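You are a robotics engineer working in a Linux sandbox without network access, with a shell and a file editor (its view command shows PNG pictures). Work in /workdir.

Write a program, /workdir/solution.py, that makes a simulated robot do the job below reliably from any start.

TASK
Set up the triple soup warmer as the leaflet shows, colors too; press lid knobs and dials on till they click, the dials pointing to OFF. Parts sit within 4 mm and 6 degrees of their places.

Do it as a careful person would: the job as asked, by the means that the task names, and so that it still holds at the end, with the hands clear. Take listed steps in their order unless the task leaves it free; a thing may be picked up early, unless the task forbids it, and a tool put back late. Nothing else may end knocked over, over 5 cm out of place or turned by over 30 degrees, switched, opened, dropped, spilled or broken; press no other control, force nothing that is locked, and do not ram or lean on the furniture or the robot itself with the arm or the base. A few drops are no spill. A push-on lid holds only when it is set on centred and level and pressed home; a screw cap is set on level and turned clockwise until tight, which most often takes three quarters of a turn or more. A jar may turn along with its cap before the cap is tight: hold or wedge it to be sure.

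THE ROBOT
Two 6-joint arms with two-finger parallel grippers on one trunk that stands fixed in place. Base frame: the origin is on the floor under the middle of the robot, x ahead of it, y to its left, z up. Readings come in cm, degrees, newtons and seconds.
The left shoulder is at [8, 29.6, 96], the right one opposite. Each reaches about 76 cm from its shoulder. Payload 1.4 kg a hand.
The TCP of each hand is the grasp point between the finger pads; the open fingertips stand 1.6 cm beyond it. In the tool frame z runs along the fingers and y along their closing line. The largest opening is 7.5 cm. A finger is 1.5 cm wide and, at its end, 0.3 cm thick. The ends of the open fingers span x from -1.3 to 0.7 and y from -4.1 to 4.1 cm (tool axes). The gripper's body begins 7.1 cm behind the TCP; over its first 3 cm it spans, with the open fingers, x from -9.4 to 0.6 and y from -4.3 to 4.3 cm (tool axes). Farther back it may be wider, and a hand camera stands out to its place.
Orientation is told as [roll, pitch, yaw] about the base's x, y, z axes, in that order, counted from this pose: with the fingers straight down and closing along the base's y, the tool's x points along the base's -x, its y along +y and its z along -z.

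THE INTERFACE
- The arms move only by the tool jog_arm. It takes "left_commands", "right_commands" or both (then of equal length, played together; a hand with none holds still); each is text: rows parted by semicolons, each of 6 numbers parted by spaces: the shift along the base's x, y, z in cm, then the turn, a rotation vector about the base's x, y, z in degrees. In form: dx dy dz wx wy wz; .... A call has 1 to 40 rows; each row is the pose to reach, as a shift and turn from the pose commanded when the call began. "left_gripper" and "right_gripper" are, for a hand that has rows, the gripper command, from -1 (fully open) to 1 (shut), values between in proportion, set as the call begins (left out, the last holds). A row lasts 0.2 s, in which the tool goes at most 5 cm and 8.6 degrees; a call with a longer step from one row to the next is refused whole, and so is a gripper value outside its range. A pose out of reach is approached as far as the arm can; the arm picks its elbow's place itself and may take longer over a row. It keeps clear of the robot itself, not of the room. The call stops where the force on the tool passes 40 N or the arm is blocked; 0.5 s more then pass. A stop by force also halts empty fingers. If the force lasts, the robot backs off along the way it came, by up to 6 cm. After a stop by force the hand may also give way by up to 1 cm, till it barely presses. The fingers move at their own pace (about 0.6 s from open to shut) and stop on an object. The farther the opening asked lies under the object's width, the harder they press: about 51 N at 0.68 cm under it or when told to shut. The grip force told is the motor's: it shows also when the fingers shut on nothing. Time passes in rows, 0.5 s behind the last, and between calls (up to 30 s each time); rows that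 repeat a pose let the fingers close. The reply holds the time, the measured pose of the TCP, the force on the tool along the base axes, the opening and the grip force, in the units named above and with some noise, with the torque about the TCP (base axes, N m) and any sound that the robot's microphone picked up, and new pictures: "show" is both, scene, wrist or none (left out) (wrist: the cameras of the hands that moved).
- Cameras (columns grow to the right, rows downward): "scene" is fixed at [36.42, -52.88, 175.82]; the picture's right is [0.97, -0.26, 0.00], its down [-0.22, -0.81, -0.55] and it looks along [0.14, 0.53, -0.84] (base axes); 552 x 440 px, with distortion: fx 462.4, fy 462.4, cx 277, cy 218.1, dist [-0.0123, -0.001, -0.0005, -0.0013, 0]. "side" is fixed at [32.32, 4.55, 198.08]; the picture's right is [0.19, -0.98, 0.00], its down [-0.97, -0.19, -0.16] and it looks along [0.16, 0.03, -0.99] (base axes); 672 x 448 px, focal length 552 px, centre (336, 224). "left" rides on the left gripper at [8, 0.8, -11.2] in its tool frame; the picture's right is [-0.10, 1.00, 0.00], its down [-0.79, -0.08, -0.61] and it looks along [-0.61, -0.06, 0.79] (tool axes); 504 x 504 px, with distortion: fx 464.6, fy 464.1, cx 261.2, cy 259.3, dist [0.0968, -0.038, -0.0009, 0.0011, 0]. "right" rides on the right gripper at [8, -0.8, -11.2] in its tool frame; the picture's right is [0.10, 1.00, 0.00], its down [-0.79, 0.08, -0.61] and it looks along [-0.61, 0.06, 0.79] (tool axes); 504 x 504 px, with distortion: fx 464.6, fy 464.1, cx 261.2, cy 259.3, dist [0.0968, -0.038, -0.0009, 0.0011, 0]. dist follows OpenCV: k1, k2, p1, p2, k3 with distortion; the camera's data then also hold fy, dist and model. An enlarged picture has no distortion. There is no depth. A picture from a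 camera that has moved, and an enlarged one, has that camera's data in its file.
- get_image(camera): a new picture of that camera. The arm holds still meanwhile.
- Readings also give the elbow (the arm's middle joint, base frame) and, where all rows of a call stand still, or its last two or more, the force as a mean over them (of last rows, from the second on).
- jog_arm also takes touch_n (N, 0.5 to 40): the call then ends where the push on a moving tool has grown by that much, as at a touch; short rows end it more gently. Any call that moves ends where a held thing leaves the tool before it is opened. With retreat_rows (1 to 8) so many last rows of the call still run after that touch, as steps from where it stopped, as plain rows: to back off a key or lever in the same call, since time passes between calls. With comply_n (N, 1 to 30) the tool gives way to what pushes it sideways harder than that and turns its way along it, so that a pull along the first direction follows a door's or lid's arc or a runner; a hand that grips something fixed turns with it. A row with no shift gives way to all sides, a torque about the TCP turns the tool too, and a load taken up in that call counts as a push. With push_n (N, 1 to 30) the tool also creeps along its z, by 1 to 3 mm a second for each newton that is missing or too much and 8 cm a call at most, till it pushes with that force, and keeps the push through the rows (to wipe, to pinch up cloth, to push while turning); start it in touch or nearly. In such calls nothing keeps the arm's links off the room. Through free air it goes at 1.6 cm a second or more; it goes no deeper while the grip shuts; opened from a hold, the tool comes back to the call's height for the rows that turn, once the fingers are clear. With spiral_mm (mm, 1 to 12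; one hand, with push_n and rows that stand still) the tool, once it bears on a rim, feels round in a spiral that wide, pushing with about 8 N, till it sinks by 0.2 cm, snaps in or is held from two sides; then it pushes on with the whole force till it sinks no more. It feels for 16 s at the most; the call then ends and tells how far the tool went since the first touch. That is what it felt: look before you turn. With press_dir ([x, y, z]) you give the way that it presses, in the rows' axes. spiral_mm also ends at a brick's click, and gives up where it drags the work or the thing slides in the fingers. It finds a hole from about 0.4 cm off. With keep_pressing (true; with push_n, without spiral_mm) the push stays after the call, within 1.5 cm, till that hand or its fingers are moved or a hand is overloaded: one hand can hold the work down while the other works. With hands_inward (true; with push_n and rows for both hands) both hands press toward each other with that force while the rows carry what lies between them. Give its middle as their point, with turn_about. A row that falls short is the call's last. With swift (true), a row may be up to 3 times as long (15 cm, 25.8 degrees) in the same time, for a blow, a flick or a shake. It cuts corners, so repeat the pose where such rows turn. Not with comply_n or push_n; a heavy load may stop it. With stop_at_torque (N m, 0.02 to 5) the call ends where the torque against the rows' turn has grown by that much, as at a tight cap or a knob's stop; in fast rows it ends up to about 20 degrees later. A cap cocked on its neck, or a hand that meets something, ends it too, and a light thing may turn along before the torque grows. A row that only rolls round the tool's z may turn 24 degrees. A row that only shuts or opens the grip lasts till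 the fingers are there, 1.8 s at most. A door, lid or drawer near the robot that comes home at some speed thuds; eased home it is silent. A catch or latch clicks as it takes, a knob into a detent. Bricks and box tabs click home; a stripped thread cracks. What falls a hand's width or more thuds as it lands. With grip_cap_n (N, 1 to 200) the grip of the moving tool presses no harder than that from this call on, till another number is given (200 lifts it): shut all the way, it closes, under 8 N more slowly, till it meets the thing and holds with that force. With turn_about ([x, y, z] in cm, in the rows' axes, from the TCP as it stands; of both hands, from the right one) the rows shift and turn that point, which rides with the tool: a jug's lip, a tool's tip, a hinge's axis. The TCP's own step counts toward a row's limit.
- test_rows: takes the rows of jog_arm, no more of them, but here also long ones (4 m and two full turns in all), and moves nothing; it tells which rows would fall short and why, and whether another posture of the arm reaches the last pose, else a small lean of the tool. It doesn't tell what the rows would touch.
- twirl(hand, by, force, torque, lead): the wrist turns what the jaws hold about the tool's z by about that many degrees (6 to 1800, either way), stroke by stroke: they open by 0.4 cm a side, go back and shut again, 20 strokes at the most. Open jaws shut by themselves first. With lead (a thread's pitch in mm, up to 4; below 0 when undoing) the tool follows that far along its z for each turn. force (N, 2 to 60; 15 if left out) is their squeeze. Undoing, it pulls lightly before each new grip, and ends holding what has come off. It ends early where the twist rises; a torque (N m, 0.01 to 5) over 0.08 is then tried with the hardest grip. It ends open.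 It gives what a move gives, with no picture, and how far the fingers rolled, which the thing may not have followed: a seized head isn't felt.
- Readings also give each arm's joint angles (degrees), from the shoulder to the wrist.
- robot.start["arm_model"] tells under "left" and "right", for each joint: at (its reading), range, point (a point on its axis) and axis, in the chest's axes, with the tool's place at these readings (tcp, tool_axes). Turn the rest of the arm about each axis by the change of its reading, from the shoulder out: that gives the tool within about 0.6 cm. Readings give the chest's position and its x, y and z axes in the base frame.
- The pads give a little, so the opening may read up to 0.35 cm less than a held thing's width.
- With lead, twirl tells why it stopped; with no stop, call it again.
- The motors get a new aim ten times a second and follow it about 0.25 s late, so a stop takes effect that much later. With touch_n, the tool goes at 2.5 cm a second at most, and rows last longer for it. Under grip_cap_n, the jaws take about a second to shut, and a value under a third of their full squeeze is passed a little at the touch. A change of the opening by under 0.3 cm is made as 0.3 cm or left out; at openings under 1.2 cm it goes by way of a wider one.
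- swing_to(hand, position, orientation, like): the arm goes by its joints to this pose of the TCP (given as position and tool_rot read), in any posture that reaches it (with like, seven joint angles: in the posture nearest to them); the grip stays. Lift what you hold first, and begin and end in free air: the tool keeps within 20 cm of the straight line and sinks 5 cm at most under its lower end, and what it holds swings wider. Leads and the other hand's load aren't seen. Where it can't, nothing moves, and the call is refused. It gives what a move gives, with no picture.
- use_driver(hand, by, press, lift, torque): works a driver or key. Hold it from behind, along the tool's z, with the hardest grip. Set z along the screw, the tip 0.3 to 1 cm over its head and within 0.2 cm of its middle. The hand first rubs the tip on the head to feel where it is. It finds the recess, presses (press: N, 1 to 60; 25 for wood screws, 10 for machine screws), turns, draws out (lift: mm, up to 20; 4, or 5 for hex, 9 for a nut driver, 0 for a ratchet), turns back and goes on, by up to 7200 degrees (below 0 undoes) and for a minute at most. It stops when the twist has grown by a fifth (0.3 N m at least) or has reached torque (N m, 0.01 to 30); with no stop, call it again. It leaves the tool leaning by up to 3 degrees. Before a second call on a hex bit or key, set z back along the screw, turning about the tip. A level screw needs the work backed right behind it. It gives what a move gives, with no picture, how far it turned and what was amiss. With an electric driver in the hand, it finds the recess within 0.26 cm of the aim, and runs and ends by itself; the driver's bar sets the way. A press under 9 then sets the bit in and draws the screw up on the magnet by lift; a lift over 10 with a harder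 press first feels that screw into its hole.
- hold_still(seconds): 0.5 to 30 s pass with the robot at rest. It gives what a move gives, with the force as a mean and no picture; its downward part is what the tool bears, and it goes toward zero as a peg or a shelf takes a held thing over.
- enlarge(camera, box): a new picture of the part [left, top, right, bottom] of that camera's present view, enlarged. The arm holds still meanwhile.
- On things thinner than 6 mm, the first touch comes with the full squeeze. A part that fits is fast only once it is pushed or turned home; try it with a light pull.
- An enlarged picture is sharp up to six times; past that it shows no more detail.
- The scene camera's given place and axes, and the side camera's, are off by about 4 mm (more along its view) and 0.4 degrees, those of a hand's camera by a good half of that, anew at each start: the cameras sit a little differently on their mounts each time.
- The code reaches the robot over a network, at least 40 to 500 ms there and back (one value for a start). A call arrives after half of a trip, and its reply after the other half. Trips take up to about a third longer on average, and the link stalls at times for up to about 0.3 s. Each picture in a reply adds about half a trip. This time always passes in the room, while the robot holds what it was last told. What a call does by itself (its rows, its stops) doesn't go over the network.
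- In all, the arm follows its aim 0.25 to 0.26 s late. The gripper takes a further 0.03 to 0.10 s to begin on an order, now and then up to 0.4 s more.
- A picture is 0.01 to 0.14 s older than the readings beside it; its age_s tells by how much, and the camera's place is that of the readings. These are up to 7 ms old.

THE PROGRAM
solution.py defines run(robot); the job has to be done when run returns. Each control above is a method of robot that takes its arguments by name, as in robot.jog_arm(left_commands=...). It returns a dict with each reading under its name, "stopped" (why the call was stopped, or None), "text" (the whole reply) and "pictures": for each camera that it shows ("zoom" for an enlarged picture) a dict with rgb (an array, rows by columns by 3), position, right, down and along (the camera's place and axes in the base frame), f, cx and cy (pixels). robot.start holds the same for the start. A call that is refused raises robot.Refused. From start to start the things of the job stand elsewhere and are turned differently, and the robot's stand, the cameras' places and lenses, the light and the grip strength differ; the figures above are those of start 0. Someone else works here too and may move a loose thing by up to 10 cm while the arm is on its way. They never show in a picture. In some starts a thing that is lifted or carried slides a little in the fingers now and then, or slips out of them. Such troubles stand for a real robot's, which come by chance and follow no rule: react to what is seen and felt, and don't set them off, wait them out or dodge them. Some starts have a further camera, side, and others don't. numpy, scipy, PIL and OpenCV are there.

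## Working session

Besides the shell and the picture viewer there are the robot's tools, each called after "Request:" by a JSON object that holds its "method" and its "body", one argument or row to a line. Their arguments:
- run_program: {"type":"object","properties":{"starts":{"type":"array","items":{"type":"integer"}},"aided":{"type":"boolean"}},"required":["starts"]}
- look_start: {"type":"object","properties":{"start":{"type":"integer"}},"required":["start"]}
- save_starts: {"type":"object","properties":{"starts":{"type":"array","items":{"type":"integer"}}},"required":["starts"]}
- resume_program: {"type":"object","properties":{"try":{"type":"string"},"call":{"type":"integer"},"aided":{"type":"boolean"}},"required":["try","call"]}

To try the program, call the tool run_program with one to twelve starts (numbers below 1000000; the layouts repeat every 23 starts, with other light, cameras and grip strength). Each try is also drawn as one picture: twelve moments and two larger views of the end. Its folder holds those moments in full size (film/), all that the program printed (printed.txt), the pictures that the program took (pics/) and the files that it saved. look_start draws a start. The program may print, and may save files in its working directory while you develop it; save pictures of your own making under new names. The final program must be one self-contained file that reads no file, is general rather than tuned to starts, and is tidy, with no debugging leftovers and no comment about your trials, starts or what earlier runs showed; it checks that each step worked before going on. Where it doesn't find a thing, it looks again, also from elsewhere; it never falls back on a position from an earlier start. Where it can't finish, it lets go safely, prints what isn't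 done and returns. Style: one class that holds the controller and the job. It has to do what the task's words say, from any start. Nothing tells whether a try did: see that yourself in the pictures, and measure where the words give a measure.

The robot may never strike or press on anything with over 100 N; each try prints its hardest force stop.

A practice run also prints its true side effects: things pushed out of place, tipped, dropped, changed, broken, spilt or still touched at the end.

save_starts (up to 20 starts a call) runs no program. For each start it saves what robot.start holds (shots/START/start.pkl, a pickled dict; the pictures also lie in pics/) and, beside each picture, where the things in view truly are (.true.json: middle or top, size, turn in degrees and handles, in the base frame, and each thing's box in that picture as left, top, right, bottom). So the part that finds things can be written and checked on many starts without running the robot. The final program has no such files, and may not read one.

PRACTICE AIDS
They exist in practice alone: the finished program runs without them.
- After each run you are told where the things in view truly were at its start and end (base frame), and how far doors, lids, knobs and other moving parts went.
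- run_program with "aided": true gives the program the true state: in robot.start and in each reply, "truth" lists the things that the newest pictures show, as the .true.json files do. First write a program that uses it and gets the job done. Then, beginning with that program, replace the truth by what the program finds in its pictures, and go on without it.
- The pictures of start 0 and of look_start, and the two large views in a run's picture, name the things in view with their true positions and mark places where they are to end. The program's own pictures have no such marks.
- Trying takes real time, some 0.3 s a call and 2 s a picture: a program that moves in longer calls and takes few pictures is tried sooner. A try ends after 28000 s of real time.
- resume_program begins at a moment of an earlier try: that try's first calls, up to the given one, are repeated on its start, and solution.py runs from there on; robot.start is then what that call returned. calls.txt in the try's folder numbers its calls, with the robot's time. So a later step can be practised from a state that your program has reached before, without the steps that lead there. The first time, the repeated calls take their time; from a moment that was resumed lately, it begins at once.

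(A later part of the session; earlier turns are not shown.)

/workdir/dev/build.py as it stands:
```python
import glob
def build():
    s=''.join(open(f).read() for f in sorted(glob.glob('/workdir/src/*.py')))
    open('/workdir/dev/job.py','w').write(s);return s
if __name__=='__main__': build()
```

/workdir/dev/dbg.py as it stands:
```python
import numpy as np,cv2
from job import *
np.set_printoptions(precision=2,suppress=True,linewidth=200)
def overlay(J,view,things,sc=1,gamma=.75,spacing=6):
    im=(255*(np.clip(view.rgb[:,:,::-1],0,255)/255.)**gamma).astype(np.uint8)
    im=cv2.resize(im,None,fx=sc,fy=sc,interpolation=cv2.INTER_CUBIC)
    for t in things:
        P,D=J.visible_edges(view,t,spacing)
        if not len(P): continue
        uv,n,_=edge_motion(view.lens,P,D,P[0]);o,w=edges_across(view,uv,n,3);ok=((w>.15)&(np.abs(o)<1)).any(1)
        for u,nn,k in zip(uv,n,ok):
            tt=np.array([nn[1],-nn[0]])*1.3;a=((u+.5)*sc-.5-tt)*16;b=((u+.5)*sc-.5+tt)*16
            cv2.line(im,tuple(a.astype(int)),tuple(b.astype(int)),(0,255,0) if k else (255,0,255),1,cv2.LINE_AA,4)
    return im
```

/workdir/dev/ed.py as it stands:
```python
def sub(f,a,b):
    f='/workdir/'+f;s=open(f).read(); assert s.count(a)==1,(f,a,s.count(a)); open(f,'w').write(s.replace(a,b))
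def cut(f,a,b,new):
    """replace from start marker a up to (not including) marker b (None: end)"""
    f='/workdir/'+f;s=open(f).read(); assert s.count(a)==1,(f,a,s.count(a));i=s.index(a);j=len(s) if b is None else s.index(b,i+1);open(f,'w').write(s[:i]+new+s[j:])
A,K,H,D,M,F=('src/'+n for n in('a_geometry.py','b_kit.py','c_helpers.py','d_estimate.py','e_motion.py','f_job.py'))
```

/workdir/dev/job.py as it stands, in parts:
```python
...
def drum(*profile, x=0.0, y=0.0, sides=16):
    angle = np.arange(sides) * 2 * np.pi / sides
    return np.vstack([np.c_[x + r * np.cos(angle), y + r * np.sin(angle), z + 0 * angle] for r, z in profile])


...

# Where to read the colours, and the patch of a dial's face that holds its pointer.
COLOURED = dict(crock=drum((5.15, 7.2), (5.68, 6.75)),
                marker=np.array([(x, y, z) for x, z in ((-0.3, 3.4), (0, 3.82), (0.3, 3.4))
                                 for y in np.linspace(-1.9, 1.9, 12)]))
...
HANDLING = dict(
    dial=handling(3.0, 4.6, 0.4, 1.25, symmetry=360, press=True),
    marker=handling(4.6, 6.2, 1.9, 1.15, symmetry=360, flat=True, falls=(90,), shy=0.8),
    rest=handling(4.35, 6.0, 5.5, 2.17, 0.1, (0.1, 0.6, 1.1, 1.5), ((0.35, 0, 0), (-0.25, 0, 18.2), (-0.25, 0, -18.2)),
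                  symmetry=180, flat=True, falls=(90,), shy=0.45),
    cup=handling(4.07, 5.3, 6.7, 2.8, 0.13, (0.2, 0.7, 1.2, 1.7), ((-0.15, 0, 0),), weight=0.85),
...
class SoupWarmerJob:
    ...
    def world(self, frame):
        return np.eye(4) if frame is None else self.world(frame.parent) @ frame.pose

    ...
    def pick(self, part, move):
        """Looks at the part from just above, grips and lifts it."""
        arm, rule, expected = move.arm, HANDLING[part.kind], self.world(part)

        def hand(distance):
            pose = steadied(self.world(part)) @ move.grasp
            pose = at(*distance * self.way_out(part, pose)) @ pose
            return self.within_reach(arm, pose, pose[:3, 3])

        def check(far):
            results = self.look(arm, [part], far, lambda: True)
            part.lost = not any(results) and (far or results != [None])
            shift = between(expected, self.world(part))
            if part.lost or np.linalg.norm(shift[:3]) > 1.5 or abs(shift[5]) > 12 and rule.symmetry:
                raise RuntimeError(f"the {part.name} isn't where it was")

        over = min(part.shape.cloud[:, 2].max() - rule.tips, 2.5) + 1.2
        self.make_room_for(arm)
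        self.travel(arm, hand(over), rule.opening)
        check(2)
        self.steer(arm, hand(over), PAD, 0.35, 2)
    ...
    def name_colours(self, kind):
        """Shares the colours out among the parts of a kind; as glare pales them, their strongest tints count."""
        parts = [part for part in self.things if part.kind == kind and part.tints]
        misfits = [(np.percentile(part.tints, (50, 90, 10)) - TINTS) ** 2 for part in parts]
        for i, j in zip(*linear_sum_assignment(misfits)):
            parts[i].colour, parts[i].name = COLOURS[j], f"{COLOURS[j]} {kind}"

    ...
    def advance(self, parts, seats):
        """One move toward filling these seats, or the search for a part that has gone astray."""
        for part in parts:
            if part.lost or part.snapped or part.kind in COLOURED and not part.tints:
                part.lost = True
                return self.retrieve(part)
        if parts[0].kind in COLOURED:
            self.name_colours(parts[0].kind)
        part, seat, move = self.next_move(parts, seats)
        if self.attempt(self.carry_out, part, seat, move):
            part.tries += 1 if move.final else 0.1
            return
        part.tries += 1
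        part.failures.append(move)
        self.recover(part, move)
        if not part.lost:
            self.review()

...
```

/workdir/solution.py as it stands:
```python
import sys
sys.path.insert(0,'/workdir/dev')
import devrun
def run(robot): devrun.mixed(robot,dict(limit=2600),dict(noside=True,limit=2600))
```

```bash
cd /workdir/dev; python3 - <<'E'
from ed import *
sub(K,'''# Where to read the colours, and the patch of a dial's face that holds its pointer.
COLOURED = dict(crock=drum((5.15, 7.2), (5.68, 6.75)),
''','''# Where to read the colours (a crock's inside, as its rim glares), and the patch of a dial that holds its pointer.
COLOURED = dict(crock=drum((3.9, 7.2)),
''')
sub(F,'''        arm, rule, expected = move.arm, HANDLING[part.kind], self.world(part)

        def hand(distance):''','''        arm, rule, expected, name = move.arm, HANDLING[part.kind], self.world(part), part.name

        def hand(distance):''')
sub(F,'''                raise RuntimeError(f"the {part.name} isn't where it was")

        over =''','''                raise RuntimeError(f"the {part.name} isn't where it was")
            self.name_colours(part.kind)
            if part.name != name:
                raise RuntimeError(f"from close by, the {name} is the {part.name}")

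        over =''')
sub(F,'''        for i, j in zip(*linear_sum_assignment(misfits)):''','''        for i, j in zip(*linear_sum_assignment(np.reshape(misfits, (-1, 3)))):''')
sub(F,'''            if part.lost or part.snapped or part.kind in COLOURED and not part.tints:''','''            if part.lost or part.snapped or part.kind in COLOURED and not (part.tints or part.colour):''')
sub(F,'''        if parts[0].kind in COLOURED:
            self.name_colours(parts[0].kind)
''','''        self.name_colours(parts[0].kind)
''')
E
cd ..; python3 dev/build.py; awk 'length>120' dev/job.py; python3 -c "
import numpy as np
from scipy.optimize import linear_sum_assignment as l
print(l(np.reshape([],(-1,3))))"; cat dev/t_plan.py | head -50; time python3 dev/t_plan.py "[4]" | tail -30
```

```text
(array([], dtype=int64), array([], dtype=int64))
"""Kinematic dry run of the whole plan on the saved layouts."""
import sys,pickle,json,time,glob;sys.path.insert(0,'/workdir/dev')

from dbg import *
def truth(st):
    T={}
    for f in sorted(glob.glob(f'/workdir/shots/{st}/pics/*.true.json')):
        for t in json.load(open(f))['things']: T[t['name'],tuple(t['centre'])]=t
    return list(T.values())
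class Sim(SoupWarmerJob):
    rows=0;quiet=False
    def send(s,arm,aims,**o):
        s.rows+=len(aims);arm.aim=aims[-1];s.set_read(arm,forward(arm.side,s.goal if s.goal is not None else arm.q));s.goal=None
        g=o.get(arm.name+'_gripper')
        if g is not None:
            arm.gap=(1-g)*3.75 if g<1 else s.width
            for f,side in zip(arm.fingers,(1,-1)): f.pose=at(y=side*arm.gap/2)
    def glide(s,arm,legs,*a,**o):
        s.goal=np.atleast_2d(legs[-1])[-1] if len(legs) else arm.q;super().glide(arm,legs,*a,**o);arm.slack=np.zeros(6)
    def look(s,*a,**k): return [True]
    def press(s,arm,pose): arm.load.snapped=True
    def review(s): pass
    def name_colours(s,p): pass
    def pick(s,part,m):
        s.width=HANDLING[part.kind].width;G=steadied(s.world(part))@m.grasp;az=lambda T:np.degrees(np.arctan2(-T[0,1],T[1,1]));P=s.world(m.target[0])@m.target[1]@m.grasp
        s.out.append('%s%s%s%.0f/%.0f'%(part.kind[:2],'' if m.final else '*',m.arm.name[0].upper(),np.degrees(np.arccos(-G[2,2])),m.cost)+('' if m.drop<.25 else 'd%.1f'%m.drop));super().pick(part,m)
    def survey(s): s.park(*s.arms)
def make(st,cls=Sim,seed=0):
    d=pickle.load(open(f'/workdir/shots/{st}/start.pkl','rb'));J=cls(Record(start=d,Refused=KeyError));J.goal=None;J.out=[];T=truth(st);rng=np.random.default_rng(st+100*seed)
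    for a in J.arms: a.flange.learnt=rng.normal(size=6)*[.3,.5,.8,2.5,1,3]+[0,1,0,0,0,0];J.set_read(a,a.read)
    J.cov*=0
    get=lambda w:[t for t in T if w in t['name']]
    P=lambda t,z:at(*t['centre'][:2],z,t['yaw']+90)
    for name,(kind,beside,parts) in BOARDS.items():
        if name=='warmer': pose=P(get('warmer')[0],74)@at(.32)
        elif name=='crock tray': pose=P(get('cup')[0],74)@at(7.2,6.8)
        elif name=='rack':
            m=get('marker');pose=at(*np.mean([t['centre'][:2] for t in m],0),74,m[0]['yaw']+90)@at(0,10.5)
        else:
            m=get('crock lid');pose=at(*np.mean([t['centre'][:2] for t in m],0),74,m[0]['yaw']+90)@at(-2.4,6.8/3)
        b=J.add_thing(name,kind,None,pose);b.lost=False;J.boards[name]=b
        for k,x,y in parts:
            p=J.add_thing(k,k,b,at(x,y,TRAY,rng.uniform(-70,70) if k=='dial' else 0));p.lost=False;p.home=b,p.pose;p.pointer_seen=True;p.tints=[0]
            if k in COLOURED:
                t=min([t for t in get(k) if 'lid' not in t['name']],key=lambda t:np.linalg.norm(t['centre'][:2]-J.world(p)[:2,3]));n=t['name']
                p.colour='cream' if 'cream' in n or 'potato' in n else 'red' if 'red' in n or 'chili' in n else 'green'
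    return J
if __name__=='__main__':
    for st in eval(sys.argv[1]):
        t0=time.time()
The warmer is set up.
4 diL28/4 diR36/5 diL38/7 maL18/1 maL30/2 maL28/3 reL54/2 reL60/2 reL64/6d0.6 cuL62/7d1.2 crL40/2 crL56/3 crL64/4 liR56/4 liL60/6 li*R38/0 liL42/1 knL40/1 knL46/2 knL52/3 rows 2113 40s
real	0m41.513s
user	1m9.523s
sys	0m6.159s
```

```bash
cd /workdir; cat src/a_geometry.py | head -60; cat src/e_motion.py
```

```text
"""Set up the triple soup warmer with two soft arms.

Every thing, camera and hand is a frame in one Kalman filter. Pictures correct the
frames by matching edge models, so the hands' pose errors are learnt on the way.
Each part is then looked at, gripped, measured in the hand, aligned over its seat,
set down or pressed home, and checked. Units are cm, degrees and newtons.
"""
from contextlib import suppress
from functools import cache
from itertools import chain
from types import SimpleNamespace as Record

import cv2
import numpy as np
from scipy.optimize import linear_sum_assignment
from scipy.spatial import ConvexHull
from scipy.spatial.transform import Rotation

# ---------------------------------------------------------------- rigid motions

DOWN = np.diag([-1.0, 1.0, -1.0])
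UP = np.array([0.0, 0.0, 1.0])


def turn(vector):
    return Rotation.from_rotvec(vector, degrees=True).as_matrix()


def turn_vector(matrix):
    return Rotation.from_matrix(matrix).as_rotvec(degrees=True)


def rigid(rotation=np.eye(3), position=(0, 0, 0)):
    pose = np.eye(4)
    pose[:3, :3], pose[:3, 3] = rotation, position
    return pose


def at(x=0.0, y=0.0, z=0.0, yaw=0.0):
    return rigid(turn([0, 0, yaw]), (x, y, z))


def inverse(pose):
    return rigid(pose[:3, :3].T, -pose[:3, :3].T @ pose[:3, 3])


def carry(pose, points):
    return np.asarray(points, float) @ pose[:3, :3].T + pose[:3, 3]


def carry_each(poses, points):
    return points @ poses[:, :3, :3].transpose(0, 2, 1) + poses[:, None, :3, 3]


def screw(twist, pivot=np.zeros(3)):
    """The motion that turns about the pivot by twist[3:] and shifts it by twist[:3]."""
    rotation = turn(twist[3:])
    return rigid(rotation, pivot + twist[:3] - rotation @ pivot)



    # ------------------------------------------------------------ moving

    def joints(self, arm, poses):
        """The joint readings at which the hand truly has these poses."""
        back = at(8, 30 * arm.side, 96) @ inverse(arm.base.pose)
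        flanges = back @ poses @ inverse(arm.bend.pose @ arm.hand.pose)
        return joints_for(arm.side, flanges, JOINT_RANGE[0, 2] - 1 + arm.flange.learnt[2]) - arm.flange.learnt

    def hand_at(self, arm, q):
        flange = at(-8, -30 * arm.side, -96) @ forward(arm.side, q + arm.flange.learnt)
        return arm.base.pose @ flange @ arm.bend.pose @ arm.hand.pose

    def send(self, arm, aims, **options):
        """Plays commanded joint angles as rows, and notes snaps and a part that leaves the fingers."""
        steps = []
        for start, end in zip([arm.aim, *aims], aims):
            far = between(forward(arm.side, start), forward(arm.side, end))
            count = int(max(np.linalg.norm(far[:3]) / 4.7, np.linalg.norm(far[3:]) / 8)) + 1
            steps += list(np.linspace(start, end, count + 1)[1:])
        for first in range(0, len(steps), 40):
            origin, batch = forward(arm.side, arm.aim), steps[first:first + 40]
            rows = ";".join(" ".join(f"{v:.4f}" for v in between(origin, forward(arm.side, aim))) for aim in batch)
            reply = self.robot.jog_arm(**{arm.name + "_commands": rows}, **options)
            self.take_reading(arm, reply)
            arm.aim, part = batch[-1], arm.load
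            if part and HANDLING[part.kind].press and "snap" in reply["text"]:
                part.snapped = True
            slipped = part and arm.gap < HANDLING[part.kind].width - 0.7
            if slipped:
                self.hang(part, None)
                arm.load, part.lost = None, True
            if reply["stopped"]:
                self.aim_afresh(arm)
                self.aim_afresh(self.partner(arm))
            if slipped:
                raise RuntimeError(f"the {part.name} slipped out of the fingers")
            if reply["stopped"]:
                return

    def aim_afresh(self, arm):
        """A stop leaves both commanded poses unknown, so this sets one that holds an arm where it is."""
        arm.aim, aim = arm.q, arm.q + self.holding_lead(arm, arm.q)
        pose = forward(arm.side, aim)
        angles = Rotation.from_matrix(pose[:3, :3] @ DOWN).as_euler("xyz", degrees=True)
        with suppress(self.robot.Refused):
            reply = self.robot.swing_to(hand=arm.name, position=pose[:3, 3].tolist(), orientation=angles.tolist(),
                                        like=arm.posture)
            self.take_reading(arm, reply)
            arm.aim = arm.q if reply["stopped"] else aim

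    def ease_aim(self, arm, *aims):
        """Takes the joints' aims gently through these, with no regard to where the arm is."""
        rows = []
        for start, end in zip([arm.aim, *aims], aims):
            rows += list(np.linspace(start, end, int(np.abs(end - start).sum() / 5) + 2)[1:])
        self.send(arm, rows + rows[-1:])

    def holding_lead(self, arm, q):
        """How far the aims must lie beyond the joints to bear the arm's and the load's weight."""
        return arm.sag + (lead_for(arm.side, q, HANDLING[arm.load.kind].weight * UP) if arm.load else 0)

    def glide(self, arm, legs, speed=1.0, free=True, **options):
        """Follows legs of joint angles, easing each in and out and leading the joints through their friction."""
        aims, q, lead, way = [], arm.q, arm.aim - arm.q, np.zeros(6)
        for leg in legs:
            leg = np.vstack([q, leg])
            poses = [forward(arm.side, point) for point in leg]
            moves = np.array([between(a, b) for a, b in zip(poses, poses[1:])])
            rows = np.max([np.linalg.norm(moves[:, :3], axis=1) / 4, np.linalg.norm(moves[:, 3:], axis=1) / 6.8,
                           np.abs(np.diff(leg, axis=0)).max(1) / 10], axis=0)
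            length = np.r_[0, np.cumsum(rows + 1e-6)]
            share = np.linspace(0, 1, int(1.5 * length[-1] / speed) + (5 if aims else 3))
            track = np.array([np.interp(share ** 2 * (3 - 2 * share) * length[-1], length, joint) for joint in leg.T]).T
            for i, point in enumerate(track):
                ahead = track[min(i + 2, len(track) - 1)] - track[max(i - 1, 0)]
                way = np.where(np.abs(ahead) > 0.02, np.sign(ahead), way)
                middle = self.holding_lead(arm, point)
                resting = np.clip(lead - middle, -FRICTION / 2, FRICTION / 2)
                change = np.where(way == 0, resting, way * FRICTION) + middle - lead
                lead = lead + change * min(0.7 if i == 0 else 1, 1.3 / (np.abs(change[:3]).max() + 1e-6),
                                           2.5 / (np.abs(change[3:]).max() + 1e-6))
                aims.append(point + lead)
            q = leg[-1]
        aims.append(aims[-1])
        if np.linalg.norm(between(forward(arm.side, q), forward(arm.side, aims[-1]))[:3]) > MOST_LEAD:
            aims += [aims[-1]] * 2 + [q + middle]
        self.send(arm, aims, **options)
        if free:
            if np.linalg.norm(between(arm.read, forward(arm.side, q)) / ([3] * 3 + [6] * 3)) > 1:
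                raise RuntimeError(f"the {arm.name} hand fell short of its goal")
            arm.sag = np.clip(arm.sag + 0.2 * np.abs(way) * (q - arm.q), -1, 1)

    def set_grip(self, arm, gap):
        self.send(arm, [arm.aim], **{arm.name + "_gripper": float(np.clip(1 - gap / 3.75, -1, 1))})

    def within_reach(self, arm, pose, pivot):
        """The pose, tipped about the pivot by a few degrees where the joints need that."""
        for angle in (0, 1, 2, 3, 4, 5, 6, 8):
            tipped = screw(np.r_[0, 0, 0, -angle * pose[:3, 1]], pivot) @ pose
            if joint_room(self.joints(arm, tipped)) > 0:
                return tipped
        raise RuntimeError(f"the {arm.name} hand can't reach that far")

    def move_straight(self, arm, pose, speed=0.6, free=True):
        poses = straight_line(self.world(arm.hand), pose)
        q = self.joints(arm, poses)
        q += np.sign(q[-1] - arm.q) * BACKLASH * (np.abs(q[-1] - arm.q) > 0.2)
        self.glide(arm, [np.clip(q, *(JOINT_RANGE + [[-1], [1]]))], speed, free)

    def steer(self, arm, pose, point, tolerance, tries=4):
        """Small corrections until a point that rides with the hand is where this pose puts it; returns the miss."""
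        weights, leeway = np.array([1, 1, 0.5, 0.035, 0.035, 0.03]), np.array([0, 0, 0.12, 0.6, 0.6, 0.6])
        for done in range(tries + 1):
            hand = self.world(arm.hand)
            error = between(hand @ at(*point), pose @ at(*point))
            error -= np.clip(error, -leeway, leeway)
            if done == tries or np.linalg.norm(weights * error) < tolerance * (1 + 0.25 * done):
                return np.linalg.norm(error[:2])
            moves = weights[:, None] * (lever(hand[:3, :3] @ point) @ joint_twists(arm.side, arm.q))
            damping = np.diag(np.array([0.1, 0.12, 0.08, 0.01, 0.01, 0.005]) ** 2)
            step = np.linalg.solve(moves.T @ moves + damping, moves.T @ (weights * error))
            step = np.where(np.abs(step) < 0.06, 0, step + np.sign(step) * BACKLASH + arm.slack)
            self.glide(arm, [np.clip(arm.q + step, *(JOINT_RANGE + [[-1], [1]]))])

    def push(self, arm, pose, forces):
        """Leans toward a pose with each of these further forces in turn."""
        q = self.joints(arm, pose)
        self.ease_aim(arm, *[q + self.holding_lead(arm, q) + lead_for(arm.side, q, force) for force in forces])

    # ------------------------------------------------------------ planning ways

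    def obstacles(self, without=None):
        """Solids to keep clear of: the things, the table, the leaflet and the room's right side."""
        solids = self.bulk_of(self.present(without))
        if "warmer" in self.boards:
            solids += placed([LEAFLET_SPACE], self.world(self.boards["warmer"]))
        return solids + ROOM

    def finger_cloud(self, gap):
        return np.vstack([finger.cloud + (0, side * gap / 2, 0) for finger, side in zip(FINGERS, (1, -1))])

    def raised(self, arm, q, height):
        """Joint angles that take the hand up to a height: straight while they can, then by the shoulder."""
        path, pose = [q], self.hand_at(arm, q)
        while pose[2, 3] < height - 0.3:
            above = self.joints(arm, at(z=1) @ pose)
            if joint_room(above) < min(4, joint_room(q)):
                above = q - [0, 1.2, 0, 0, 0, 0]
            q, pose = above, self.hand_at(arm, above)
            path.append(q)

    def travel(self, arm, pose, gap=None):
        """Goes up, across and down to a pose, by the lowest way that keeps clear."""
        goal = self.joints(arm, pose)
        solids = self.obstacles(arm.load) + self.arm_solids(self.partner(arm))
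        cloud = np.vstack([arm.cloud, self.finger_cloud(max(arm.gap, gap or 0))]
                          + ([carry(arm.load.pose, arm.load.shape.cloud)] if arm.load else []))
        lowest, ways = min(pose[2, 3], self.world(arm.hand)[2, 3]), []
        if any(thing.lost for thing in self.things):
            lowest = max(lowest, TABLE + 18)
        ends = gaps(solids, np.array([self.hand_at(arm, arm.q), pose]), cloud).min(0)
        for height in lowest + np.arange(0, 26, 2.5):
            up, down = self.raised(arm, arm.q, height), self.raised(arm, goal, height)[::-1]
            count = int(np.abs(down[0] - up[-1]).max() / 1.5) + 2
            across = np.linspace(up[-1], down[0], count)
            poses = np.array([self.hand_at(arm, q) for q in np.vstack([up, across, down])])
            near = [np.linalg.norm(poses[:, :2, 3] - poses[i, :2, 3], axis=1) for i in (0, -1)]
            needed = np.minimum(2.2, (ends[:, None] - 0.3 + 0.6 * np.array(near)).min(0))
            spare = (gaps(solids, poses, cloud).min(0) - needed).min()
            ways.append((spare, [leg[1:] for leg in (up, across, down) if len(leg) > 1]))
            if spare > 0:
                break
        spare, legs = max(ways, key=lambda way: way[0])
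        if spare < -1.2:
            raise RuntimeError(f"there is no clear way for the {arm.name} hand")
        options = {} if gap is None else {arm.name + "_gripper": float(1 - gap / 3.75)}
        self.glide(arm, legs, 0.8 if arm.load else 1.0, **options)

    def rise(self, arm, height):
        self.glide(arm, [self.raised(arm, arm.q, self.world(arm.hand)[2, 3] + height)[1:]], 0.5)

    def park(self, *arms):
        for arm in arms:
            pose = rigid(pointing(*PARKS[arm.name][1]), PARKS[arm.name][0])
            if np.linalg.norm(self.world(arm.hand)[:3, 3] - pose[:3, 3]) > 4:
                self.travel(arm, pose, 7.5)

    def make_room_for(self, arm):
        self.park(self.partner(arm))
```

```bash
cd /workdir; cp -r src src_v7; cp dev/job.py solution.py; python3 -m pyflakes solution.py 2>&1 | head; grep -n "open(\|import \|print(" solution.py
```

```text
python3.13: No module named pyflakes
8:from contextlib import suppress
9:from functools import cache
10:from itertools import chain
11:from types import SimpleNamespace as Record
13:import cv2
14:import numpy as np
15:from scipy.optimize import linear_sum_assignment
16:from scipy.spatial import ConvexHull
17:from scipy.spatial.transform import Rotation
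1723:            print(mishap)
1813:                    print(f"the {part.name} is off its place")
1826:        print("Not done: " + ", ".join(undone) if undone else "The warmer is set up.")
```

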